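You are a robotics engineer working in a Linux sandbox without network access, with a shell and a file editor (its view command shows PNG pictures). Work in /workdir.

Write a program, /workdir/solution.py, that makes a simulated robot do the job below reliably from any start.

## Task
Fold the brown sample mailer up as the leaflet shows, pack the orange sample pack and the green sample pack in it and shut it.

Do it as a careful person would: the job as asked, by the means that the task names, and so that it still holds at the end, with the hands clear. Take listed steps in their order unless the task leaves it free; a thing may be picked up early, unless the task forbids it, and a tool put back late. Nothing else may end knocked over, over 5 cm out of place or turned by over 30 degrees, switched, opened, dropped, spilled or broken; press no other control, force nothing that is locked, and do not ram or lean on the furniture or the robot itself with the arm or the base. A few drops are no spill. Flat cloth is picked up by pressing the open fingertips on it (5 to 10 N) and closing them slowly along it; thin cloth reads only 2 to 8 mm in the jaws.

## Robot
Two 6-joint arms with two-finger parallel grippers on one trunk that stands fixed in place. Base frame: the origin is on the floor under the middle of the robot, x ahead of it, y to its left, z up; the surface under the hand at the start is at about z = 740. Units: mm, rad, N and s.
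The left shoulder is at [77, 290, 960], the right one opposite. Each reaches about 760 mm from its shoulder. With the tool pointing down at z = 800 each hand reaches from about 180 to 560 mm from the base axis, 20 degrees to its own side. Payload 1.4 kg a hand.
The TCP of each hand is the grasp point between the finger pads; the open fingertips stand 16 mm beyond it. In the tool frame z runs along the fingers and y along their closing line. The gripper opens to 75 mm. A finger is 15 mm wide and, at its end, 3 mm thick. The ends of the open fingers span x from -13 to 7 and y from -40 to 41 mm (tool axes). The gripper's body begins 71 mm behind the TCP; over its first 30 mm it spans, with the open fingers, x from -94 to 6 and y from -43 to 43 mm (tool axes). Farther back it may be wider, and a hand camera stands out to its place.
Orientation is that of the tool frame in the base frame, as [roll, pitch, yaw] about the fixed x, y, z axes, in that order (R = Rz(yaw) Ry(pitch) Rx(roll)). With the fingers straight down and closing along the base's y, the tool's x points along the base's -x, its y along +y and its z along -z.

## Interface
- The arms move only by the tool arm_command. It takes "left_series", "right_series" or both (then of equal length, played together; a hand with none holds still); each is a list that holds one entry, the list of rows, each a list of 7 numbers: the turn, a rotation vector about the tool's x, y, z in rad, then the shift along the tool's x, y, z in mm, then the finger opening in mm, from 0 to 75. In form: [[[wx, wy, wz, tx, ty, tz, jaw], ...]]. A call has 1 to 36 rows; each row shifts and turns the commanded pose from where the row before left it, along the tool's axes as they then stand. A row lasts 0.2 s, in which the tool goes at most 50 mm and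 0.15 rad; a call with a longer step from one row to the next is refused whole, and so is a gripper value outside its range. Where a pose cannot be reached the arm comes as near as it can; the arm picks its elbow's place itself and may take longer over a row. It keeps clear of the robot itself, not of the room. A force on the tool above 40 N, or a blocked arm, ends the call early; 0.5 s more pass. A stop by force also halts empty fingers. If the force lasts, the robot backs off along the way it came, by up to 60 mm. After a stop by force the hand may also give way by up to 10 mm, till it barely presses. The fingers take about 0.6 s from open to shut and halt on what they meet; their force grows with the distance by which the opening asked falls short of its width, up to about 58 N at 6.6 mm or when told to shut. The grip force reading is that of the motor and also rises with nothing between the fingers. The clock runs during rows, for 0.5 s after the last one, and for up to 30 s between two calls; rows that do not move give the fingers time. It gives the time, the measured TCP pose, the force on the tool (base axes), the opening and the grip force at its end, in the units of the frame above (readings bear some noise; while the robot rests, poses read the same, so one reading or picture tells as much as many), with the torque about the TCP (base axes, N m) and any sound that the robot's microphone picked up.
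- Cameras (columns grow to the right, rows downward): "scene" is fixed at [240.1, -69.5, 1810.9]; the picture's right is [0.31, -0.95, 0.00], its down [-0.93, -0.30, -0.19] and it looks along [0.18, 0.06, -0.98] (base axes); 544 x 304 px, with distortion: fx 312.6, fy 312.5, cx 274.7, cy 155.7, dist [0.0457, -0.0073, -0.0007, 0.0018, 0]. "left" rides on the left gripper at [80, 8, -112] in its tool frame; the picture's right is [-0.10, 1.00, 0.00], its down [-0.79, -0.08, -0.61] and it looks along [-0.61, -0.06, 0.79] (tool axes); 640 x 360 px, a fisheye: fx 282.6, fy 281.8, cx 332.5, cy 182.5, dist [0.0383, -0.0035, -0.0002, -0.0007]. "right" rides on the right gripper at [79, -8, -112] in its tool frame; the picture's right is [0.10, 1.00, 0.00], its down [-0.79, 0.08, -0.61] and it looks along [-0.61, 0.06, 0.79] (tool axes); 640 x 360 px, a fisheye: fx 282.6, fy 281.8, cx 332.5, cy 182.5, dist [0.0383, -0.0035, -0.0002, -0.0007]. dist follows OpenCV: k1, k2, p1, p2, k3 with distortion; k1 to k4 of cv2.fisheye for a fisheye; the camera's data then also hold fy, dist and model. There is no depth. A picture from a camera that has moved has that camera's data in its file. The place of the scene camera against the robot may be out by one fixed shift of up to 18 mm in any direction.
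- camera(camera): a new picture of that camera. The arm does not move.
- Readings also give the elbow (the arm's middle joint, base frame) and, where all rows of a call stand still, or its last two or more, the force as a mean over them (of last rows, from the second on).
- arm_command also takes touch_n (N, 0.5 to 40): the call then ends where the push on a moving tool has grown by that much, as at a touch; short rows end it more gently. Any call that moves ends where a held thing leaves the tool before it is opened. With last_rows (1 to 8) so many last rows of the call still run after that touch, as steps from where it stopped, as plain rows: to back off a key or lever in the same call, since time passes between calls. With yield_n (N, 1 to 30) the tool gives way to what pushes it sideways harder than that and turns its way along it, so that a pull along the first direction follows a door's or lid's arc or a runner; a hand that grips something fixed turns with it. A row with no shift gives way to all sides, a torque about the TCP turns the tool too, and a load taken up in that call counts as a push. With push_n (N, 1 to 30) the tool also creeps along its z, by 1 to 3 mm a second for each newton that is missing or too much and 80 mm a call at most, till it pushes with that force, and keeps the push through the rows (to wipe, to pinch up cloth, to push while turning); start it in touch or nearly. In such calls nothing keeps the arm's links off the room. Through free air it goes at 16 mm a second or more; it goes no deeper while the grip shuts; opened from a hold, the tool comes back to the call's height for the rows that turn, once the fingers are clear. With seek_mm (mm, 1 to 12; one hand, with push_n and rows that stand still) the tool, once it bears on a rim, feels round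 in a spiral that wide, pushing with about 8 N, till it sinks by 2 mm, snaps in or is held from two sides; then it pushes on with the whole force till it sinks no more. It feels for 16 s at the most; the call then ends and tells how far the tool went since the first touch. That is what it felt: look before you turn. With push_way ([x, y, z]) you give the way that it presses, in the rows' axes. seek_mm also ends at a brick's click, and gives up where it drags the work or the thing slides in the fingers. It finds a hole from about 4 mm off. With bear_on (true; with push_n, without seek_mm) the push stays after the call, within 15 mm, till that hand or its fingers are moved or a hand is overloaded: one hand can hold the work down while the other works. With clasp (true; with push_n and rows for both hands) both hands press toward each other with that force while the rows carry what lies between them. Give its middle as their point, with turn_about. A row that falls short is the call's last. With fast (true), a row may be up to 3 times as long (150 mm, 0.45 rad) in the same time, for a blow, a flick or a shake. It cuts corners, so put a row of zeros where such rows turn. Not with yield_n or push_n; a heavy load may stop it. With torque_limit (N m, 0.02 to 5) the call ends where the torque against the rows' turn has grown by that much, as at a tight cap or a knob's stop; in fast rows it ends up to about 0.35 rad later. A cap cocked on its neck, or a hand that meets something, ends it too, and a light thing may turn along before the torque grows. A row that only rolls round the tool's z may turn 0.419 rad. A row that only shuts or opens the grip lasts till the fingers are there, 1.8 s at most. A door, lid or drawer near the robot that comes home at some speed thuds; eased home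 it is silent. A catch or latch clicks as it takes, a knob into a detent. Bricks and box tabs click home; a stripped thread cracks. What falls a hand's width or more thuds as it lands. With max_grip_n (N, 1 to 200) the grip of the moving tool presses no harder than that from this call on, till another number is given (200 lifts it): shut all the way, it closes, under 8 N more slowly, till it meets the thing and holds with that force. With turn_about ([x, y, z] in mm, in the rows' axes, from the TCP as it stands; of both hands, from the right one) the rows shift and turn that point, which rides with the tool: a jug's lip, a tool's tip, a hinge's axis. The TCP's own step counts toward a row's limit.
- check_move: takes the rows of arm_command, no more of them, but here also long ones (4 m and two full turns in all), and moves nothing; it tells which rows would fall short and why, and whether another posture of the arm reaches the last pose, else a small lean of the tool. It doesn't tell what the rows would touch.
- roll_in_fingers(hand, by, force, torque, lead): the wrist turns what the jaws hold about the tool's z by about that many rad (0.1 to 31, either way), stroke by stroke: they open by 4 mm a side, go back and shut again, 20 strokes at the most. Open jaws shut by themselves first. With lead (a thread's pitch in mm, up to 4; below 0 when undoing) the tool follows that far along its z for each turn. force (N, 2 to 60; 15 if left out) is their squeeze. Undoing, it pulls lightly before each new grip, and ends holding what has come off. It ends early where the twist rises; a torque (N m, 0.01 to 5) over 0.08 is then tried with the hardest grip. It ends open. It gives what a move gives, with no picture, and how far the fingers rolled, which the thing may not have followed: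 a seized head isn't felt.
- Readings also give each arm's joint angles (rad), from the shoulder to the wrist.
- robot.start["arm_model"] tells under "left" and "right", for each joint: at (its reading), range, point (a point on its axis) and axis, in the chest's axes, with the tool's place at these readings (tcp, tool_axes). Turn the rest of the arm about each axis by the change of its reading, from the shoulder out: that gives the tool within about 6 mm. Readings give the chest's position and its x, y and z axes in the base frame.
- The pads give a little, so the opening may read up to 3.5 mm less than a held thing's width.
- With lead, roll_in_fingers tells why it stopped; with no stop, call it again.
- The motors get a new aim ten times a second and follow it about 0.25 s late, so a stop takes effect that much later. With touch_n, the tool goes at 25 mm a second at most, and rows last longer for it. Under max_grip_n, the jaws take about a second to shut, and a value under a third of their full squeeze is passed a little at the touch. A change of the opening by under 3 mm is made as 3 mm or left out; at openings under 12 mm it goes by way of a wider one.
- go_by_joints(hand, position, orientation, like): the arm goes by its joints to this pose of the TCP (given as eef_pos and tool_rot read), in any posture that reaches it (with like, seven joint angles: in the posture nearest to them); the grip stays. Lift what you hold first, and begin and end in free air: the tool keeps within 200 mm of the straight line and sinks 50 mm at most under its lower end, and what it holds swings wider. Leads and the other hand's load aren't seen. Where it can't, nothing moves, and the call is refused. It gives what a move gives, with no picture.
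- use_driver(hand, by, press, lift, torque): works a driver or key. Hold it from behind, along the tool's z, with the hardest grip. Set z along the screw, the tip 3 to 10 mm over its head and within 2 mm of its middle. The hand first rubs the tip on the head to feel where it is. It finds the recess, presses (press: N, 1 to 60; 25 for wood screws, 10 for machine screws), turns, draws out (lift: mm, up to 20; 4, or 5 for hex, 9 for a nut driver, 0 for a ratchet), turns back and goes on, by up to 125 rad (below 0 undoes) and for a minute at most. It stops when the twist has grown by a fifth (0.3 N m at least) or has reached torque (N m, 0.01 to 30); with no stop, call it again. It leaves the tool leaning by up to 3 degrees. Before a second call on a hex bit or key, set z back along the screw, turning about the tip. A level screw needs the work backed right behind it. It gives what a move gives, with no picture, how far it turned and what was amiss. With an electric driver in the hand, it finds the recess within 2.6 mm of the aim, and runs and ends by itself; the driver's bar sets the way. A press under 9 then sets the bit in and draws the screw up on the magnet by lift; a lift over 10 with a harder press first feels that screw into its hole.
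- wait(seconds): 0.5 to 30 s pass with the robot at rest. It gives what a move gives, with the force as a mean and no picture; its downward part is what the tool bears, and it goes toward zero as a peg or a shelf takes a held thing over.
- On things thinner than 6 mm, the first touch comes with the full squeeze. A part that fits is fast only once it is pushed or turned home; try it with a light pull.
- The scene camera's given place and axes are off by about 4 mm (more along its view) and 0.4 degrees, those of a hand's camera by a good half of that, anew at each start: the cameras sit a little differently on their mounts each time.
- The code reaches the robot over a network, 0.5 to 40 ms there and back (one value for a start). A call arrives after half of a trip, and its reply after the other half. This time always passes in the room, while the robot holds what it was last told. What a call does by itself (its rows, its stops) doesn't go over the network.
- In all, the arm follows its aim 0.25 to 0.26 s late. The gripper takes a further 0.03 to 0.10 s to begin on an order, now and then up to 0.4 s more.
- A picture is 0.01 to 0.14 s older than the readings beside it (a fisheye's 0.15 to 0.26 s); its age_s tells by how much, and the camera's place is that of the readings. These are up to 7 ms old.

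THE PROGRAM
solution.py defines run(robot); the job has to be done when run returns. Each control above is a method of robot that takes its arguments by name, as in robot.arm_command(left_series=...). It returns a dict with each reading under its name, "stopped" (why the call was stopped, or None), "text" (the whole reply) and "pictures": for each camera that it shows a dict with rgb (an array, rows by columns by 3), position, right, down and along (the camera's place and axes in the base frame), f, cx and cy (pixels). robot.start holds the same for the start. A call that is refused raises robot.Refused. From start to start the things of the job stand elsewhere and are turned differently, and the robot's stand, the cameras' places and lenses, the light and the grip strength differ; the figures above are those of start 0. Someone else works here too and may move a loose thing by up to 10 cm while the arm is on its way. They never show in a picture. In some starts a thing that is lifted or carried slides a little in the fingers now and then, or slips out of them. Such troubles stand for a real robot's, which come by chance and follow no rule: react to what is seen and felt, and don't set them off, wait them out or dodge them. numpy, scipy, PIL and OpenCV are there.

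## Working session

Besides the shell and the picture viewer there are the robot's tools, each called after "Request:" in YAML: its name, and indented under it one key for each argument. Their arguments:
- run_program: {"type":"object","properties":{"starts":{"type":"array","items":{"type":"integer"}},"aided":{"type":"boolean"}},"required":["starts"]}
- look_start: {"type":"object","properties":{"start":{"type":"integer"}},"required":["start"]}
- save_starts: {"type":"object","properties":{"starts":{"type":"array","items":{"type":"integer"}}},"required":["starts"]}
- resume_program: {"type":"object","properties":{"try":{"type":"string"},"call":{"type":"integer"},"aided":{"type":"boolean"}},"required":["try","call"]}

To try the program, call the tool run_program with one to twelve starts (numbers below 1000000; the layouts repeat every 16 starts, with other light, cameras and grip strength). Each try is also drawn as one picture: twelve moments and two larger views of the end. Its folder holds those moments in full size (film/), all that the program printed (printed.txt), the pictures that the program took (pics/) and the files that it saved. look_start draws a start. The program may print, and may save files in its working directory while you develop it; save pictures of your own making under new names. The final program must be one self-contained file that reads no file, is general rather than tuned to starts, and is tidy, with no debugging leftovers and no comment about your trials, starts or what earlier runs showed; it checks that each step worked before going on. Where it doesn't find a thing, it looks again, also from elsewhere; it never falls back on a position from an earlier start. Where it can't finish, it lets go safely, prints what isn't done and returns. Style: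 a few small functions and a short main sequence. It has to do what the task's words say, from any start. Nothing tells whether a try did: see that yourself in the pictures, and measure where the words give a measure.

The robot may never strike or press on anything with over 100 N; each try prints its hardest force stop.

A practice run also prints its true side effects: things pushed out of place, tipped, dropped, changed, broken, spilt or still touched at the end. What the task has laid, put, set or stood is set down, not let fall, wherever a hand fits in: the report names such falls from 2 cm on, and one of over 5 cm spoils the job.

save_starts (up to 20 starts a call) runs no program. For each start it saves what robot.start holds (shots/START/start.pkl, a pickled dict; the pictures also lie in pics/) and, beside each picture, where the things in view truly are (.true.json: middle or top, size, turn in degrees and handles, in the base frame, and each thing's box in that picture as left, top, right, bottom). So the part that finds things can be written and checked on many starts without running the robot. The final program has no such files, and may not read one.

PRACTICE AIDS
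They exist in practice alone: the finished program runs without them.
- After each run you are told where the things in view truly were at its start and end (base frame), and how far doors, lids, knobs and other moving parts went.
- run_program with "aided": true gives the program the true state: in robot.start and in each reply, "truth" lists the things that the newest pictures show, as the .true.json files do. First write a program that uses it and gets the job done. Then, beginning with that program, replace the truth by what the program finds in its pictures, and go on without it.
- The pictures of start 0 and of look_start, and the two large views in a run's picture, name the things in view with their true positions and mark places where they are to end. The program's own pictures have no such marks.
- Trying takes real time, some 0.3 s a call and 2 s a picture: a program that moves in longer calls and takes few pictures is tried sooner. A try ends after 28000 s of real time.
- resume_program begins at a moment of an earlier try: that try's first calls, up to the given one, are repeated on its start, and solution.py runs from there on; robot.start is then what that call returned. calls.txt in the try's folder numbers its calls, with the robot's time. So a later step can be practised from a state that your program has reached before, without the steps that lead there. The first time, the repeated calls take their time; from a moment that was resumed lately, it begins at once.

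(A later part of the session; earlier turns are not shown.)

```bash
cd /workdir && ls && wc -l src/*.py dev/*.py && cat src/a_geom.py src/b_mailer.py
```

```text
dev
pics
runs
shots
solution.py
src
start0
v
   145 src/a_geom.py
    33 src/b_mailer.py
   103 src/b_vision.py
   230 src/c_motion.py
    19 dev/Q.py
    26 dev/base0.py
    51 dev/bot.py
    11 dev/build.py
    18 dev/c1.py
    18 dev/c2.py
    25 dev/c3.py
    35 dev/c4.py
    11 dev/c5.py
    25 dev/cam.py
    10 dev/crop.py
    53 dev/dry.py
     4 dev/e.py
     4 dev/end.py
   190 dev/exp.py
   381 dev/exp_old.py
    30 dev/fit0.py
    60 dev/harness.py
    20 dev/k1.py
    13 dev/k2.py
    42 dev/kin.py
     2 dev/load.py
    27 dev/model.py
    12 dev/mont.py
     5 dev/q.py
    24 dev/t1.py
    17 dev/t10.py
    12 dev/t11.py
    24 dev/t2.py
    40 dev/t3.py
    10 dev/t4.py
    31 dev/t5.py
    17 dev/t6.py
    10 dev/t7.py
    15 dev/t8.py
    32 dev/t9.py
     5 dev/tidy.py
  1840 total
import re

import cv2
import numpy as np
from scipy.ndimage import map_coordinates
from scipy.optimize import least_squares
from scipy.spatial.transform import Rotation

# ---------------------------------------------------------------- geometry

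SIDE = {"left": 1, "right": -1}
TABLE = 740.0
CARD = 3.0
DOWN = np.diag([-1.0, 1.0, -1.0])
TIP = np.array([0.0, 0.0, 16.0])
norm = np.linalg.norm


def turn(vector):
    return Rotation.from_rotvec(vector).as_matrix()


def turn_vector(R):
    return Rotation.from_matrix(R).as_rotvec()


def rx(deg):
    c, s = np.cos(np.radians(deg)), np.sin(np.radians(deg))
    return np.array([[1, 0, 0], [0, c, -s], [0, s, c]])


def ry(deg):
    c, s = np.cos(np.radians(deg)), np.sin(np.radians(deg))
    return np.array([[c, 0, s], [0, 1, 0], [-s, 0, c]])


def rz(deg):
    c, s = np.cos(np.radians(deg)), np.sin(np.radians(deg))
    return np.array([[c, -s, 0], [s, c, 0], [0, 0, 1]])


def compose(a, b):
    """Poses are pairs (position, rotation matrix); b is given in a's frame."""
    return a[0] + a[1] @ b[0], a[1] @ b[1]


def inverse(a):
    return -a[1].T @ a[0], a[1].T


# ---------------------------------------------------------------- arm model (joint angles in degrees)

JOINT_MIN = np.array([-148.0, -88, 2, -88, 2, -118])
JOINT_MAX = np.array([173.0, 118, 175, 88, 178, 118])
FLANGE = np.array([[0, 0, 1.0], [0, 1, 0], [-1, 0, 0]])


def chain(side, q):
    """The TCP pose, and a point on and the direction of each joint's axis."""
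    r1 = rz(-side * q[0])
    r2 = r1 @ ry(q[1])
    r3 = r2 @ ry(q[2] - 90)
    r4 = r3 @ ry(q[3])
    r5 = r4 @ rz(side * (q[4] - 90))
    r6 = r5 @ rx(-side * q[5])
    points = np.cumsum([[60, 300 * side, 960], r1 @ [20, 0, 0], r2 @ [0, 0, 264], r3 @ [245, 0, 60],
                        r4 @ [74, 0, 0], [0, 0, 0]], axis=0)
    axes = np.array([[0, 0, -side], r1[:, 1], r1[:, 1], r1[:, 1], side * r4[:, 2], -side * r5[:, 0]])
    return (points[5] + r6 @ [166.3, 0, -44], r6 @ FLANGE), points, axes


def joints_for(side, pose):
    """Joint angles for a TCP pose, and the room left to the nearest limit (below 0: out of reach)."""
    p, R = pose
    wrist = p - R @ [44, 0, 166.3] - [60, 300 * side, 960]
    heading = np.degrees(np.arctan2(wrist[1], wrist[0]))
    M = rz(-heading) @ R @ FLANGE.T
    yaw, pitch = np.degrees([np.arcsin(np.clip(M[1, 0], -1, 1)), np.arctan2(-M[2, 0], M[0, 0])])
    M = rz(-yaw) @ ry(-pitch) @ M
    roll = np.degrees(np.arctan2(M[2, 1], M[1, 1]))
    r, _, z = [np.hypot(wrist[0], wrist[1]) - 20, 0, wrist[2]] - ry(pitch) @ [74, 0, 0]
    a, b = 264.0, np.hypot(245, 60)
    d = np.hypot(r, z)
    shoulder = np.degrees(np.arctan2(r, z) - np.arccos(np.clip((a * a + d * d - b * b) / (2 * a * d), -1, 1)))
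    elbow = np.degrees(np.arccos(np.clip((d * d - a * a - b * b) / (2 * a * b), -1, 1)) + np.arctan2(60, 245))
    q = np.array([-side * heading, shoulder, elbow, pitch - shoulder - elbow + 90, 90 + side * yaw, -side * roll])
    return q, min((q - JOINT_MIN).min(), (JOINT_MAX - q).min(), a + b - d)


def error_modes(side, q):
    """Columns: how each possible flaw of the arm shifts (mm) and turns (rad) the TCP."""
    (p, R), points, axes = chain(side, q)

    def twist(axis, centre):
        return np.radians(np.r_[np.cross(axis, p - centre), axis])

    masses = [1.25, 0.85, 0.46, 0.35, 0.6]
    centres = np.vstack([(points[1:4] + points[2:5]) / 2, points[4] + np.outer([20, 75], R[:, 2])])
    load = [axes[i] @ np.cross(masses[i - 1:] @ (centres[i - 1:] - points[i]), [0, 0, -0.00981]) for i in (1, 2, 3)]
    offsets = [twist(a, c) for a, c in zip(axes, points)]
    shifts = [np.r_[a, 0, 0, 0] for a in [*R.T, *np.eye(3)]]
    leans = [twist(a, p) for a in R.T[:2]] + [twist(a, [350, 100 * side, 800]) for a in np.eye(3)]
    return np.array(offsets + shifts + leans + [offsets[i + 1] * (load[i] - m) for i, m in enumerate((7, 4, 0))]).T


ERROR_MEAN = np.r_[np.zeros(15), -1.3, 0, 0.1, 0.2, 0.6]
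ERROR_SPREAD = np.r_[0.7, 1, 1.2, 2, 2, 3, [2.5] * 3, [6] * 3, 1.5, 1.5, 0.8, 0.8, 0.8, 0.07, 0.2, 0.5]


# ---------------------------------------------------------------- cameras

def given_pose(pic):
    u, _, v = np.linalg.svd(np.array([pic["right"], pic["down"], pic["along"]], float).T)
    return np.array(pic["position"], float), u @ v


def project(pic, pose, points):
    X, k = (np.asarray(points, float) - pose[0]) @ pose[1], pic["dist"]
    if pic["model"] == "fisheye":
        r = np.hypot(X[..., 0], X[..., 1]) + 1e-9
        t = np.arctan2(r, X[..., 2])
        g = t * np.polyval([*k[::-1], 1], np.minimum(t, 1.6) ** 2) / r
        x, y = X[..., 0] * g, X[..., 1] * g
    else:
        a, b = X[..., 0] / np.maximum(X[..., 2], 1), X[..., 1] / np.maximum(X[..., 2], 1)
        r2 = np.minimum(a * a + b * b, 3)
        g = np.polyval([k[4], k[1], k[0], 1], r2)
        x = a * g + 2 * k[2] * a * b + k[3] * (r2 + 2 * a * a)
        y = b * g + 2 * k[3] * a * b + k[2] * (r2 + 2 * b * b)
    return np.stack([x * pic["f"] + pic["cx"], y * pic["fy"] + pic["cy"]], -1)


def rays(pic, pose, pixels):
    K = np.array([[pic["f"], 0, pic["cx"]], [0, pic["fy"], pic["cy"]], [0, 0, 1]])
    undistort = cv2.fisheye.undistortPoints if pic["model"] == "fisheye" else cv2.undistortPoints
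    flat = undistort(np.array(pixels, float).reshape(-1, 1, 2), K, np.array(pic["dist"], float)).reshape(-1, 2)
    return np.c_[flat, np.ones(len(flat))] @ pose[1].T


def top_view(pic, pose, xs, ys, z):
    """The picture as it falls on a level plane: rows follow xs, columns ys."""
    X, Y = np.meshgrid(xs, ys, indexing="ij")
    uv = project(pic, pose, np.stack([X, Y, np.full(X.shape, z)], -1)).astype(np.float32)
    return cv2.remap(pic["rgb"], uv[..., 0], uv[..., 1], cv2.INTER_LINEAR)


# ---------------------------------------------------------------- the mailer
# Mailer frame: origin on the table under the middle of the floor panel, u toward the lid, v to the left.
# A panel: the one it hangs on, a point of their crease, the way from the crease into it, its outline when flat.

def mirrored(half):
    return half + [(u, -v) for u, v in half[::-1]]


EAR = [(65, 94.8), (122.3, 94.8), (119.7, 127.3), (106.3, 151.3), (68, 151.3), (65, 148)]
WING = [(127.5, 86.7), (127.5, 93), (129, 98), (138, 112.5), (157.5, 129.2), (178.3, 140.4), (218.2, 140.4), (237.6, 86.7)]
PANELS = {"floor": (None, (0, 0), (1, 0), mirrored([(-61.5, 98.2), (61.5, 98.2)])),
          "front": ("floor", (-61.5, 0), (-1, 0), mirrored([(-113.5, 3), (-117, 8), (-124, 10), (-124, 94.8), (-61.5, 94.8)])),
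          "back": ("floor", (61.5, 0), (1, 0), mirrored([(61.5, 94.8), (124.6, 94.8)])),
          "lid": ("back", (124.6, 0), (1, 0), mirrored([(124.6, 86.7), (244, 86.7)])),
          "tuck": ("lid", (244, 0), (1, 0), mirrored([(244, 82.8), (284, 81.8), (295, 74.6), (300.4, 62.5)]))}
for _hand, _side in SIDE.items():
    for _name, _parent, _crease, _outline in (
            ("front ear", "front", 94.8, [(-u, v) for u, v in EAR]), ("back ear", "back", 94.8, EAR), ("wing", "lid", 86.7, WING),
            ("outer", "floor", 98.2, [(-63, 98.2), (-63, 161), (63, 161), (63, 98.2)]),
            ("rim", _hand + " outer", 161, [(-59.1, 161), (-58.8, 168), (58.8, 168), (59.1, 161)]),
            ("inner", _hand + " rim", 168, [(-58.8, 168), (-56, 227.8), (56, 227.8), (58.8, 168)])):
        PANELS[_hand + " " + _name] = _parent, (0, _crease * _side), (0, _side), [(u, v * _side) for u, v in _outline]


def fold(angles):
    """Each panel's pose (from its flat place to its folded one) at these crease angles; those left out are 0."""
    poses = {None: (np.zeros(3), np.eye(3))}
    for name, (parent, crease, way, _) in PANELS.items():
        R, pivot = turn(np.radians(angles.get(name, 0)) * np.array([way[1], -way[0], 0])), np.array([*crease, CARD / 2])
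        poses[name] = compose(poses[parent], (pivot - R @ pivot, R))
    return poses
```

```bash
cd /workdir && cat src/c_motion.py
```

```text
# ---------------------------------------------------------------- moving the hands

FRICTION = np.array([0.05, 0.27, 0.25, 0.52, 0.53, 0.5])
STIFFNESS = np.radians([240e3, 240e3, 240e3, 15e3, 15e3, 9e3])
FREE = np.zeros(6)


class Failed(Exception):
    pass


class Arm:
    """What one arm was last told, and how its true pose differs from the one that it reads."""

    def __init__(self, hand, state):
        self.hand, self.side = hand, SIDE[hand]
        self.flaws, self.mount = ERROR_MEAN.copy(), MOUNT[hand]
        self.jaw = float(np.clip(state[hand + "_finger_gap"], 0, 75))
        self.restart(state)

    def restart(self, state):
        self.told = self.read(state)
        self.q = joints_for(self.side, self.told)[0]
        self.lead, self.trim = np.zeros(6), np.zeros(3)
        self.aim, self.load = self.true(self.told), FREE

    def read(self, state):
        return (np.array(state[self.hand + "_eef_pos"], float),
                Rotation.from_euler("xyz", state[self.hand + "_tool_rot"]).as_matrix())

    def error(self, pose):
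        return error_modes(self.side, joints_for(self.side, pose)[0]) @ self.flaws

    def true(self, read):
        e = self.error(read)
        return read[0] + e[:3], turn(e[3:]) @ read[1]

    def reading_for(self, pose):
        read = pose
        for _ in range(2):
            e = self.error(read)
            read = pose[0] - e[:3], turn(-e[3:]) @ pose[1]
        return read

    def row(self, pose, jaw, load):
        """The next row toward a true pose; each joint is led by as much as friction and the load hold it back."""
        p, R = self.reading_for(pose)
        q = joints_for(self.side, (p + self.trim, R))[0]
        self.lead = np.clip(self.lead + (q - self.q) / 0.15, -1, 1)
        _, points, axes = chain(self.side, q)
        ahead = FRICTION * self.lead + np.c_[np.cross(axes, p - points), axes] @ load / STIFFNESS
        told = chain(self.side, np.clip(q + ahead, JOINT_MIN + 0.5, JOINT_MAX - 0.5))[0]
        shift, R = compose(inverse(self.told), told)
        w = turn_vector(R)
        shift, w = shift / max(1, norm(shift) / 49), w / max(1, norm(w) / 0.148)
        self.told = compose(self.told, (shift, turn(w)))
        self.q, self.aim, self.jaw, self.load = q, pose, jaw, load
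        return [float(x) for x in (*w, *shift, jaw)]


class Cell:
    """The two arms and the mailer's place. Hand poses are those of the fingertips' middle in the mailer frame."""

    def __init__(self, robot):
        self.robot, self.state = robot, robot.start
        self.arms = {hand: Arm(hand, robot.start) for hand in SIDE}
        self.place, self.angles, self.clicks = np.array([350.0, 0, 0]), {}, 0

    def frame(self, place=None):
        x, y, yaw = self.place if place is None else place
        return np.array([x, y, TABLE]), rz(yaw)

    def to_base(self, p, R):
        return compose(self.frame(), (np.asarray(p, float) - R @ TIP, R))

    def from_base(self, pose):
        p, R = compose(inverse(self.frame()), pose)
        return p + R @ TIP, R

    def aim(self, hand):
        return self.from_base(self.arms[hand].aim)

    def tip(self, hand):
        arm = self.arms[hand]
        return self.from_base(arm.true(arm.read(self.state)))

    def line(self, hand, stops, speed=100):
        """Rows' poses, openings and loads on straight lines through the stops."""
        arm, path = self.arms[hand], []
        (p0, R0), jaw0, load0 = self.aim(hand), arm.jaw, arm.load
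        for p, R, jaw, load in stops:
            w, load = turn_vector(R0.T @ R), (load.reshape(2, 3) @ self.frame()[1].T).ravel()
            n = int(max(norm(p - p0) / (0.2 * speed), norm(w) / min(0.11, 0.002 * speed), norm((load - load0)[:3]) / 8))
            for t in np.arange(1, n + 2) / (n + 1):
                path.append((self.to_base(p0 + (p - p0) * t, R0 @ turn(w * t)), jaw0 + (jaw - jaw0) * t,
                             load0 + (load - load0) * t))
            p0, R0, jaw0, load0 = p, R, jaw, load
        return path

    def swing(self, hand, pose, jaw):
        """Rows' poses that go by the joints to a TCP pose in the base frame."""
        arm = self.arms[hand]
        q0, q1 = (joints_for(arm.side, arm.reading_for(p))[0] for p in (arm.aim, pose))
        n = 1
        while True:
            poses = [chain(arm.side, q0 + (q1 - q0) * i / n)[0] for i in range(n + 1)]
            longest = max(max(norm(a[0] - b[0]) / 38, norm(turn_vector(a[1].T @ b[1])) / 0.115)
                          for a, b in zip(poses, poses[1:]))
            if longest <= 1:
                return [(arm.true(p), jaw, FREE) for p in poses[1:]]
            n = int(n * longest) + 1

    def play(self, paths, rest=0, **options):
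        for hand, path in paths.items():
            for pose, _, _ in path:
                q, room = joints_for(SIDE[hand], self.arms[hand].reading_for(pose))
                if room < 0 and not getattr(self.robot.__class__, 'dry', 0):  # DEV
                    print("LIMIT", hand, q.round(), room.round(1), self.from_base(pose)[0].round())  # DEV
                    raise Failed("the %s hand does not reach there" % hand)
        first, n = 0, max(map(len, paths.values())) + rest
        while first < n:
            series = {hand + "_series": [[self.arms[hand].row(*path[min(i, len(path) - 1)])
                                          for i in range(first, min(n, first + 36))]] for hand, path in paths.items()}
            self.state = self.robot.arm_command(**series, **options)
            self.clicks += str(self.state.get("heard")).count("click")
            stop = self.state["stopped"] or ("out of reach" if "out of reach" in self.state["text"] else "")
            for hand, arm in self.arms.items() if stop else ():
                paths.setdefault(hand, [(arm.aim, arm.jaw, arm.load)])
                arm.restart(self.state)
            if "left the tool" in stop:
                first += int(re.search(r"row (\d+)|$", stop).group(1) or 36)
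                n = max(n, first + 2)
            elif stop:
                raise Failed("a move was stopped: " + stop)
            else:
                first += 36

    def go(self, hand, *stops, speed=100, rest=0, **options):
        self.play({hand: self.line(hand, stops, speed)}, rest, **options)

    def travel(self, **stops):
        self.play({hand: self.swing(hand, self.to_base(p, R), jaw) for hand, (p, R, jaw, _) in stops.items()})

    def grip(self, hand, jaw, force=200):
        arm = self.arms[hand]
        self.play({hand: [(arm.aim, jaw, arm.load)]}, rest=2, max_grip_n=force)
        return self.state[hand + "_finger_gap"]

    def settle(self, hand, within=0.8, axes=(1, 1, 1)):
        """Trim the command till the fingertips rest where they are aimed."""
        arm = self.arms[hand]
        for _ in range(4):
            miss = (self.aim(hand)[0] - self.tip(hand)[0]) * axes
            if norm(miss) < within:
                break
            arm.trim = np.clip(arm.trim + 0.9 * self.frame()[1] @ miss, -8, 8)
            self.play({hand: [(arm.aim, arm.jaw, arm.load)]}, rest=1)

    def picture(self, camera):
        return self.robot.camera(camera=camera)["pictures"][camera]


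def tool(yaw, pitch=0, roll=0):
    """Fingers down with the camera on the -u side, then leaned (pitch > 0: the tips toward the camera's side;
    roll > 0: the tips to the left as the camera sees it) and turned about the vertical."""
    return rz(yaw) @ rx(roll) @ ry(pitch) @ DOWN


def at(point, R, gap=0, finger=0, push=(0, 0, 0), shut=False):
    """A stop that puts a fingertip (finger: 1 or -1 along the tool's y, 0 for both) over the point with its lowest
    corner at the point's height, and pushes there with the given force."""
    tip = R @ [0, finger * (gap / 2 + 1.4), 0]
    sag = 6.5 * abs(R[2, 0]) + (1.4 if finger else gap / 2 + 2.8) * abs(R[2, 1])
    return np.add(point, [0, 0, sag]) - tip, R, 0 if shut else gap, np.r_[push, np.cross(tip + R @ TIP, push)]


def park(cell, *hands):
    cell.play({h: cell.swing(h, (np.array([290.0, 420 * SIDE[h], 970]), DOWN), 75) for h in hands})


def calibrate(cell):
    """Look at the flat blank from several poses of each hand; fit the arms' flaws and the blank's place."""
    points, normals = edge_samples([OUTLINE] + SLOTS)
    centre = compose(cell.frame(), (np.array([40.0, 0, 0]), DOWN))[0]
    views = []
    for hand, arm in cell.arms.items():
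        shots = []
        for yaw, pitch, roll, distance in ((-90, -10, 0, 290), (-85, 15, 0, 260), (-40, 0, -20, 280), (0, 10, 0, 250),
                                           (50, 10, -20, 260), (70, 20, 0, 250)):
            R = tool(yaw * arm.side, pitch, roll * arm.side)
            p = centre - R @ [-0.42, 0, 0.9] * distance - R @ arm.mount[0]
            p[2] = max(p[2], TABLE + 80)
            for _ in range(40):
                if joints_for(arm.side, (p, R))[1] > 6:
                    cell.play({hand: cell.swing(hand, (p, R), 75)}, rest=2)
                    shots.append((cell.picture(hand), arm.read(cell.state)))
                    break
                p[:2] += 0.02 * ([200, 300 * arm.side] - p[:2])
        park(cell, hand)
        arm.mount = camera_mount(hand, [pic for pic, _ in shots])
        for pic, read in shots:
            guess = compose(inverse(cell.frame()), compose(arm.true(read), arm.mount))
            _, matches = fit_camera(pic, guess, points, normals)
            print(hand, len(matches[0]), end="; ")  # DEV
            if len(matches[0]) > 90:
                views.append((hand, pic, read, error_modes(arm.side, joints_for(arm.side, read)[0]), matches))
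                adjust(cell, views)


def adjust(cell, views):
    n = len(ERROR_MEAN)

    def flaws(x, hand):
        return ERROR_MEAN + ERROR_SPREAD * (x[3:3 + n] if hand == "left" else x[3 + n:])

    def residuals(x):
        out = [x[3:], x[:3] * cell.place_weight]
        for hand, pic, read, modes, (points, uv, normals) in views:
            e = modes @ flaws(x, hand)
            camera = compose((read[0] + e[:3], turn(e[3:]) @ read[1]), cell.arms[hand].mount)
            camera = compose(inverse(cell.frame(cell.place + x[:3])), camera)
            out.append(((project(pic, camera, points) - uv) * normals).sum(1) / 2.5)
        return np.concatenate(out)

    x = least_squares(residuals, np.zeros(3 + 2 * n)).x
    cell.place = cell.place + x[:3]
    for hand, arm in cell.arms.items():
        arm.flaws = flaws(x, hand)
```

```bash
cd /workdir && cat dev/exp.py
```

```text
def begin(c):
    park(c,'left','right')
    pic=c.picture('scene'); place,score=find_blank(pic,given_pose(pic))
    c.place=true_place(c.robot.truth); c.place_weight=np.array([3,3,1])
    calibrate(c); print()
def sn(a): return np.sin(np.radians(a))
def cs(a): return np.cos(np.radians(a))
def sync(c):
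    if c.robot.truth: c.place=true_place(c.robot.truth)
def hold(c,h,u,v,R,f=20,j=0,z=3,high=100):
    c.travel(**{h:at([u,v,high],R,j)})
    c.go(h,at([u,v,z+6],R,j),at([u,v,z+1],R,j),at([u,v,z],R,j,push=(0,0,-f))); show(c,'hold',[h])
def up(c,h,z=100):
    p,R=c.aim(h); j=c.arms[h].jaw
    c.go(h,(p+[0,0,1],R,j,FREE),(np.r_[p[:2],z],R,j,FREE))
def pinch(c,h,crease,az,L,yaw,pitch,top=44,grip=10,f=22):
    sync(c); d=np.array([cs(az),sn(az),0]); s=int(np.sign(tool(yaw)[:,1]@d)); j=min(75,L+11); o=np.array([*crease,0.]); Z=np.array([0,0,1.])
    T=lambda r:tool(yaw,pitch-max(r,0)*0.3,s*r); R=T(-3)
    park(c,OTHER[h]); c.travel(**{h:at(o+d*(L+8)+80*Z,R,j,s)}); c.go(h,at(o+d*(L+8)+4*Z,R,j,s),max_grip_n=200); c.settle(h,1.0)
    c.go(h,at(o+d*(L+7),R,j,s),at(o+d*(L+1.5),R,j,s,-2*Z),speed=15)
    c.go(h,at(o+d*(L-j-1.5)+3*Z,R,j,-s,-f*Z),speed=25)
    g=c.grip(h,0,grip); show(c,'shut',[h])
    c.go(h,*[at(o-d*(1.5+4*max(0,1-r/30))+3*Z,T(r),L+3-r/8,-s,-f*Z,True) for r in np.linspace(0,top,7)],speed=40); show(c,'rolled',[h],[h])
    c.go(h,at(o-d*1.5+3*Z,T(top),L,-s,-8*Z,True)); c.go(h,at(o-d*1.5+4*Z,T(top),75,-s),rest=2,max_grip_n=200)
    c.go(h,at(o+d*L/2+70*Z,R,75)); show(c,'up',[h])
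def back1(c):
    sync(c); h='right'; v=-15; T=lambda r:tool(90,-25,r); c.angles.update({'left inner':14,'right inner':14})
    c.go(h,at([-106,v,30],T(-12),75,1),at([-106,v,12],T(-12),75,1,(0,0,-3)),at([-106,v,3],T(-12),75,1,(0,0,-12)),speed=50); show(c,'seesaw',[h])
    c.travel(left=fork(25,75,185)); c.go('left',fork(4.5,75,170),fork(4.5,75),speed=80)
    c.go('left',fork(22),speed=60); show(c,'deep',['left'],['left'])
    c.go(h,at([-30,v,3],T(0),75,-1,(0,0,-18)),at([-30,v,3],T(14),75,-1,(0,0,-22)),speed=40)
    c.go(h,at([-30,v,3],T(14),20,-1,(0,0,-22)),at([-30,v,3],T(-2),20,-1,(0,0,-22)),speed=20); show(c,'held',[h],['left'])
    h='left'
    c.go(h,*[fork(a) for a in range(25,81,5)],speed=90); c.go(h,lidgrip(80,87,14),speed=40); show(c,'top',[h],[h])
    c.grip(h,0,45); show(c,'grip',[h],[h])
def back2(c,top=164,a=80):
    h='left'; c.angles.update(back=156,lid=-81)
    c.go(h,*[lidgrip(B,np.interp(B,[80,120],[87,a]),0,np.interp(B,[90,140,150],[0,8,14])) for B in range(85,151,5)],speed=50,rest=2); show(c,'over',[h],[h])
    for B in range(152,182,2):
        c.go(h,lidgrip(min(B,top),a,0,14+max(0,B-top)),speed=30); dz=c.tip(h)[0][2]+4-lidgrip(top,a)[0][2]; print('%.0f'%dz,end=' ')
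        if dz<2: break
    c.go(h,lidgrip(top,a,0,10)); dwell(c,7); show(c,'dwelt',[h],[h]); c.angles.update(back=94,lid=-30)
    c.go(h,*[lidgrip(B,a) for B in range(154,93,-5)],speed=60); c.grip(h,40)
    c.go(h,fork(72,50,B=94,lag=0),fork(50,60,B=94,lag=0),fork(50,60,190,B=94,lag=0)); show(c,'out',[h],[h]); c.angles.update({'back':92,'lid':-42,'left back ear':-45,'right back ear':-45})
OTHER={'left':'right','right':'left'}
def inner_pinches(c):
    for h,s in SIDE.items(): pinch(c,h,(-10,168*s),90*s,59.8,0,-8,34,11,24)
def ears(c,h): ear(c,h,-1); ear(c,h,1)
def front0(c): pinch(c,'right',(-61.5,35),180,62.5,90,-14,45,12,25)
def front1(c,top=160):
    h='right'; v=-25; R=tool(90,-35,-12)
    up(c,h,50); sync(c)
    c.travel(right=at([-135,v,50],R),left=at([20,220,130],tool(-45,-35)))
    hold(c,'left',20,45,tool(-90,-35),25,high=80); sync(c)
    def P(a,f=5,off=0):
        w=np.clip((a-60)/40,0,1); r=62-14*w
        return at([-61.5-r*cs(a)-(4+off)*sn(a),v,max(1,1.5+r*sn(a)-14*(1-w)-(2+off)*cs(a)*w)],R,push=np.array([(1-w+w*sn(a))*min(f,5),0,f*w*cs(a)]))
    c.go(h,at([-131,v,10],R)); c.go(h,at([-131,v,2],R),*[P(a) for a in np.arange(10,141,5)],speed=50); show(c,'over',[h],[h])
    press_wall(c,h,P,top,-1)
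    c.go(h,*[P(a,0,8) for a in np.arange(145,75,-10)],speed=80); c.angles.update({'front':94,'left front ear':-38,'right front ear':-38})
    up(c,h); show(c,'out',[h],[h])
def know(c):
    for k in ('scene','left','right'):
        c.picture(k); A=angles(c)
        for n in PANELS:
            w=n.split(); key={'front':'F','back':'B','tuck':'T'}.get(n,n) if len(w)==1 else w[0][0].upper()+{'front':'Fe','back':'Be','wing':'w','outer':'o','rim':'t','inner':'i'}[w[1]]
            if key in A: c.angles[n]=A[key]
    sync(c)
def roll(c,h):
    s=SIDE[h]; o=OTHER[h]; sync(c)
    c.go(h,*roll_path(s,[(81,111,101,28),(69,107,107,27),(60,99,112,25),(52,89,114,23),(47,78,113,22),(46,64,112,20),(48,49,110,16),(55,35,104,12),(66,25,102,6),(78,21,102,2),(87,20,100,0)]),speed=50,rest=1); show(c,260,[h],[o])
def roll_path(s,pts,u=20):
    return [at([u,s*v,z],tool(0,-47,-r*s),(w-v)/cs(r),-s) for v,z,w,r in pts]
def anchor(c,h):
    s=SIDE[h]; o=OTHER[h]; up(c,o,110); c.travel(**{o:at([0,-230*s,140],tool(20*s,-10)),h:at([0,200*s,140],tool(-20*s,-10))}); sync(c)
    hold(c,h,0,25*s,tool(-85*s,-30),22,high=100); sync(c)
def flap(s,a,r,u=-3,pitch=-22): return at([u,s*(101+r*cs(a)),r*sn(a)],tool(0,pitch,-s*np.interp(a,[0,30,90],[47,50,30])))
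def sweep(c,h):
    s=SIDE[h]; sync(c); c.travel(**{h:flap(s,30,165)}); c.go(h,flap(s,6,150)); c.go(h,flap(s,1.6,140),speed=50); c.settle(h,1); c.go(h,flap(s,1.8,121),speed=40); show(c,'under',[h],[h]); c.angles[h+' inner']=0
    c.go(h,*[flap(s,a,np.interp(a,[5,30,90],[119,112,108]),np.interp(a,[40,90],[-3,17]),np.interp(a,[40,90],[-22,-47])) for a in (*range(5,85,10),87)],speed=80); show(c,'up',[h],[h])
def dwell(c,t=8): c.state=c.robot.wait(seconds=t)
def fork(a,jaw=26,v=70,r=140,B=None,lag=8):
    R=tool(0,-9-(v-70)/7+np.interp(a,[60,140],[0,8]),-np.interp(a,[50,110,140],[81,68,66]))@rz(max(a-lag,3)); B=a if B is None else B
    p=np.array([61.5+63*cs(B)+(r-63)*cs(a),v,63*sn(B)+(r-63)*sn(a)])
    return p-R@[6.5,jaw/2,0],R,jaw,FREE
def press_wall(c,h,P,top,end):
    for f in np.arange(6,26,1.):
        c.go(h,P(top,f),speed=30)
        u,_,z=c.tip(h)[0]; z+=0.43*c.state[h+'_wrist_force'][2]; u0,_,z0=c.aim(h)[0]
        miss=np.degrees(((z-z0)*-cs(top)+end*(u-u0)*sn(top))/48); print('%.0f'%miss,end=' ')
        if miss<1: break
    show(c,'pressed',[h],[h]); c.go(h,P(top,min(f,7))); dwell(c,7); show(c,'dwelt',[h],[h])
def clear(c,h):
    p,R=c.aim(h); j=c.arms[h].jaw; z=max(p[2],85)
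    c.go(h,(p+[0,0,1],R,j,FREE),(np.array([min(p[0],0),p[1],z]),R,j,FREE),(np.array([-35,170*SIDE[h],z+30]),R,j,FREE),speed=150)
def lidgrip(B,a,jaw=0,f=0,v=68,d=77,lean=28):
    p=np.array([61.5+63*cs(B)+d*cs(a),v,1.5+63*sn(B)+d*sn(a)]); R=ry(-a)@tool(0,lean,-90)
    return p,R,jaw,np.r_[0,0,-f,np.cross(R@TIP-[d*cs(a),0,0],[0,0,-f])]
def be(s,end,e,r=42,off=0,dv=0,z=None):
    R=ry(end*np.interp(e,[-40,-5,35,100,150],[3,17,17,-15,-24] if end>0 else [0,16,16,0,0]))@tool((np.interp(e,[20,100],[93,82]) if end>0 else 76)*s,np.interp(e,[-40,0,90],[40,36,32]))
    return np.array([end*(61.5-r*sn(e)+(off+4)*cs(e)),s*(94.8+dv+r*cs(e)+(off+1.5)*sn(e)),z or np.interp(e,[-40,0,70,160],[34,24,30,16])])-R@[6.5,0,0],R,0,FREE
def ear(c,h,end,top=162):
    s=SIDE[h]; sync(c); P=lambda *a,**k:be(s,end,*a,**k); name=h+(' back ear' if end>0 else ' front ear')
    p,R,_,_=P(-55,62,dv=45); c.travel(**{h:at([p[0]*0.7,230*s,130],tool(20*s,5))}); c.travel(**{h:(p+[0,0,30],R,0,FREE)})
    c.go(h,P(-65,62,dv=20),P(-65,62,dv=-12),P(-45,56,dv=-18),P(-20,56,dv=-16)); c.angles[name]=178
    c.go(h,*[P(e) for e in np.linspace(0,top,15)],speed=60,rest=3); show(c,'ear',[h],[h]); dwell(c,6)
    c.go(h,*[P(e,off=3,z=14) for e in (130,110,90,70)],P(60,dv=60,z=45)); show(c,'out',[],[h]); c.angles[name]=90
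def square(c,h):
    s=SIDE[h]; R=tool(86*s,50); sync(c); P=lambda z,j,f=0: at([2,72*s,z],R,j,0,(0,0,-f))
    c.go(h,at([0,150*s,85],R,72),P(80,72)); c.go(h,P(66,72),P(58,72,5),speed=30); c.go(h,P(55,56,8),P(52,38,9),speed=8,rest=1); show(c,'square',[h],[h])
    c.go(h,P(80,38),at([0,170*s,110],R,0)); show(c,'squared',[h],[h]); c.angles.update(front=90,back=90)
def ease(c,h,end,to=87.8):
    s=SIDE[h]; R=tool(76*s,20); sync(c); P=lambda u,z=52: (np.array([end*u,54*s,z]),R,0,FREE)
    c.go(h,P(10,100),P(40,90),P(44)); c.go(h,P(48),speed=20); c.settle(h,0.7); c.go(h,P(60+62.5*cs(to)-6.5),speed=15,rest=1); show(c,'eased',[h],[h])
    c.go(h,P(45),P(20,100),at([0,170*s,120],tool(60*s,20)))
def latch(c,h):
    s=SIDE[h]; o=OTHER[h]; P=lambda *a:astride(s,*a); c.clicks=0
    c.go(h,P(16,0,13),P(14,3,19),speed=20,rest=1,max_grip_n=200)
    z,f=13,5
    while f<22:
        c.go(h,P(z,f,19),speed=20,rest=2); print(round(c.state[h+'_wrist_force'][2]),end=' ')
        if c.state[h+'_wrist_force'][2]>23 and f>10: break
        z,f=z-0.7,f+3
    show(c,'pressed',[h],[o])
    for j in (14,10,14,10,14,10,14):
        c.go(h,P(z,f,j),speed=20,rest=3); show(c,'j%d'%j,[h],[o])
        if c.clicks: break
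    c.go(h,P(9,3,14)); c.go(h,P(9,3,0),rest=2,max_grip_n=25); show(c,'holds',[h],[o]); c.angles.update({h+' outer':90,h+' rim':90,h+' inner':90})
def astride(s,z,f,j): return np.array([24,(101-max(j,10)/2)*s,z]),tool(0,-47),j,np.array([0,0,-f,0,0,0.])
def away(c,h):
    s=SIDE[h]; up(c,h,110); c.travel(**{h:at([0,230*s,140],tool(-20*s,-10))})
def release(c,h):
    s=SIDE[h]; R=tool(0,-47); c.go(h,at([24,95*s,14],R,c.arms[h].jaw),speed=20); c.grip(h,30); c.go(h,at([10,95*s,110],R,30)); c.travel(**{h:at([0,230*s,140],tool(-20*s,-10),30)}); show(c,'released',[h],['scene'])
def true_pack(c,h):
    c.picture('scene'); t=[t for t in c.robot.truth or [] if t['name']==('orange' if h=='left' else 'green')+' sample pack']
    if not t: return np.array([0,300*SIDE[h]]),0
    return compose(inverse(c.frame()),(np.array(t[0]['centre']),DOWN))[0][:2],t[0]['yaw']-c.place[2]
def stow(c,h):
    s=SIDE[h]; sync(c); p,yaw=true_pack(c,h)
    R=max((tool(yaw+k,-20) for k in (0,180)),key=lambda R:joints_for(s,c.to_base([*p,6],R))[1])
    c.travel(**{h:at([*p,110],R,75)}); c.go(h,at([*p,30],R,75)); c.go(h,at([*p,4],R,75),speed=50); c.settle(h,1.5); show(c,'around',[h],[h])
    c.grip(h,0,10); c.go(h,at([*p,110],R)); show(c,'lifted',[h],[h])
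    R=tool(0,-20); c.travel(**{h:at([2,33*s,110],R)}); show(c,'over',[h],[h]); c.go(h,at([2,33*s,20],R)); c.go(h,at([2,33*s,7],R),speed=30,rest=1); show(c,'down',[h],[h])
    c.grip(h,60); c.go(h,at([2,33*s,110],R,60)); show(c,'placed',[h],[h]); c.travel(**{h:at([0,230*s,140],tool(-20*s,-10),60)}); print(true_pack(c,h))
def on_lid(a,along,v,n=0): return np.array([62.5+along*cs(a)-n*sn(a),v,64.6+along*sn(a)+n*cs(a)])
def tuckgrip(s,a,t,jaw=0,v=62,d=36,lean=35): return on_lid(a,119.4+d*cs(t-a),v*s,d*sn(t-a)),ry(-t)@tool(0,lean,-90*s),jaw,FREE
def bend_tuck(c,h='right',top=168,to=108):
    s=SIDE[h]; know(c); a=c.angles['back']+c.angles['lid']; P=lambda *x,**k:tuckgrip(s,*x,lean=25,**k)
    p,R,_,_=P(a,90); q=P(a,a)[0]
    c.travel(**{h:(q+[0,90*s,20],R,55,FREE)}); c.go(h,(q+[0,40*s,0],R,55,FREE),(q,R,55,FREE)); c.go(h,P(a,90,8),speed=30); c.grip(h,0,15); show(c,'has tuck',[h],[h]); c.angles['tuck']=32
    c.go(h,*[P(a,t) for t in np.linspace(90,top,12)],speed=60); c.angles['tuck']=top-a; dwell(c,4); show(c,'bent',[h],[h])
    c.go(h,*[P(b,top-3) for b in np.linspace(a,to,8)],speed=60,rest=12); c.angles.update(tuck=60,lid=0); show(c,'raised',[h],[h]); c.grip(h,55); show(c,'open',[h],[h])
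    c.go(h,P(to-12,top-10,55,v=170)); show(c,'out',[h],[h]); know(c); print({k:c.angles.get(k) for k in ('lid','tuck','left wing','right wing')})
def both(c,stops,speed=100,rest=0,**k): c.play({h:c.line(h,stops(s),speed) for h,s in SIDE.items()},rest,**k)
def clamp(c,h):
    s=SIDE[h]; R=tool(0,-50); sync(c); c.travel(**{h:at([-20,200*s,110],R,40)}); c.go(h,at([-30,95*s,90],R,40),at([-18,95*s,30],R,40),rest=1); c.grip(h,0,25); c.go(h,at([-18,95*s,30],R,push=(0,0,-5))); show(c,'clamped',[h],['scene']); sync(c)
def unclamp(c,h):
    s=SIDE[h]; p,R=c.aim(h); c.go(h,(p,R,0,FREE)); c.grip(h,36); c.go(h,at([-35,95*s,85],R,36),at([-40,220*s,110],R,36)); show(c,'released',[h],['scene'])
def carry(c,h,to):
    p,R=c.aim(h); c.place=np.array(to,float); c.go(h,(p,R,0,FREE),speed=40,rest=2); show(c,'carried',[h],['scene'])
def winggrip(s,a,W,jaw=0,d=36,along=62):
    return on_lid(a,along,s*(86.7+d*cs(W)),d*sn(W)),ry(-a)@rx(s*max(W,14))@tool(0,18,-90*s),jaw,FREE
def look(c,label):
    c.picture('left'); A=c.robot.truth; c.picture('right')
    if A: c.robot.truth=A+c.robot.truth
    show(c,label)
def bend_wings(c,top=118,gap=19):
    know(c); a=c.angles['back']+c.angles['lid']; H=list(SIDE); P=wingpush
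    c.travel(**{h:winggrip(s,a,0,50,d=90) for h,s in SIDE.items()}); both(c,lambda s:[winggrip(s,a,0,50)]); both(c,lambda s:[winggrip(s,a,0,12)],rest=1); both(c,lambda s:[winggrip(s,a,14,0)],rest=2,max_grip_n=15); show(c,'has wings',H,['left'])
    both(c,lambda s:[winggrip(s,a,W) for W in (30,45,30,20)],70)
    for h,s in SIDE.items():
        c.go(h,*[winggrip(s,a,w) for w in np.linspace(20,top,14)],speed=70); c.angles[h+' wing']=top; dwell(c,4); look(c,'bent'); c.angles[h+' wing']=66
        c.go(h,*[winggrip(s,a,w) for w in np.linspace(top,66,6)]); c.grip(h,24); c.go(h,winggrip(s,a,66,24,d=75),winggrip(s,a,40,24,d=80),P(s,a,130,60,25)); look(c,'off')
        c.angles[h+' wing']=156; c.go(h,P(s,a,110,60,25)); c.go(h,P(s,a,75,55,27),P(s,a,66,33),P(s,a,55,28,26),P(s,a,52,gap,gap-1.5),speed=40,rest=2); show(c,'pinch',[h]); look(c,'')
    dwell(c,6); look(c,'dwelt'); both(c,lambda s:[P(s,a,60,34,30),P(s,a,90,40,32),P(s,a,150,40,30)]); c.angles.update({'left wing':90,'right wing':90}); look(c,'off'); dwell(c,3); look(c,'later')
def corner(a,T=108,wide=0,v=-5):
    d=np.interp(a,[95,120,150,165,180],[32,36,30,18,0]); A,A0=(on_lid(a,119.4+d*cs(t)+1.5*sn(t),v,d*sn(t)-1.5*cs(t)) for t in (T,T if a>120 else 108)); B=on_lid(a,np.interp(a,[90,120,150],[99,84,78]),v,-1.5)
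    R=ry(np.degrees(np.arctan2(A0[2]-B[2],B[0]-A0[0]))-wide/3-max(0,110-a)/3)@tool(90,-40); gap=norm(A0-B)+wide
    return A-R[:,1]*gap/2+[0,0,3.5],R,gap,FREE
def shut(c):
    know(c); a=c.angles['back']+c.angles['lid']; h='right'; L=ry(15)@tool(-90,-35)
    c.travel(right=at([20,-180,215],tool(90,-35),60),left=at([70,190,120],L)); look(c,'ready')
    c.go(h,(corner(a,45,22)[0]+[-30,-60,22],*corner(a,45,22)[1:]),(corner(a,45,22)[0]+[8,0,22],*corner(a,45,22)[1:])); c.go(h,*[corner(a,T,22) for T in (45,65,85,108)],speed=40); c.angles['tuck']=108; look(c,'on'); c.go(h,corner(a),speed=40); look(c,'on')
    for b in (100,110,120,130,140,150,157,165,172,180):
        if b==140: c.go('left',at([110,40,60],L),at([100,15,35],L)); c.go('left',at([66.5,15,35],L),speed=40); look(c,'block')
        T=np.interp(b,[155,180],[108,90]); c.angles.update({'lid':b-90,'tuck':T,'left wing':88,'right wing':88}); c.go(h,corner((a+b)/2,T),corner(b,T),speed=40); a=b; show(c,b,[h],[h])
        if norm(c.tip(h)[0]-c.aim(h)[0])>25: return
    up(c,h); c.go('left',at([100,100,120],L)); park(c,'left','right'); dwell(c,10); know(c); show(c,'end')
def wingpush(s,a,v,jaw,n=30,along=65,lean=20): return on_lid(a,along,s*v,n-jaw/2),ry(-a)@tool(0,lean,-90*s),jaw,FREE
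```

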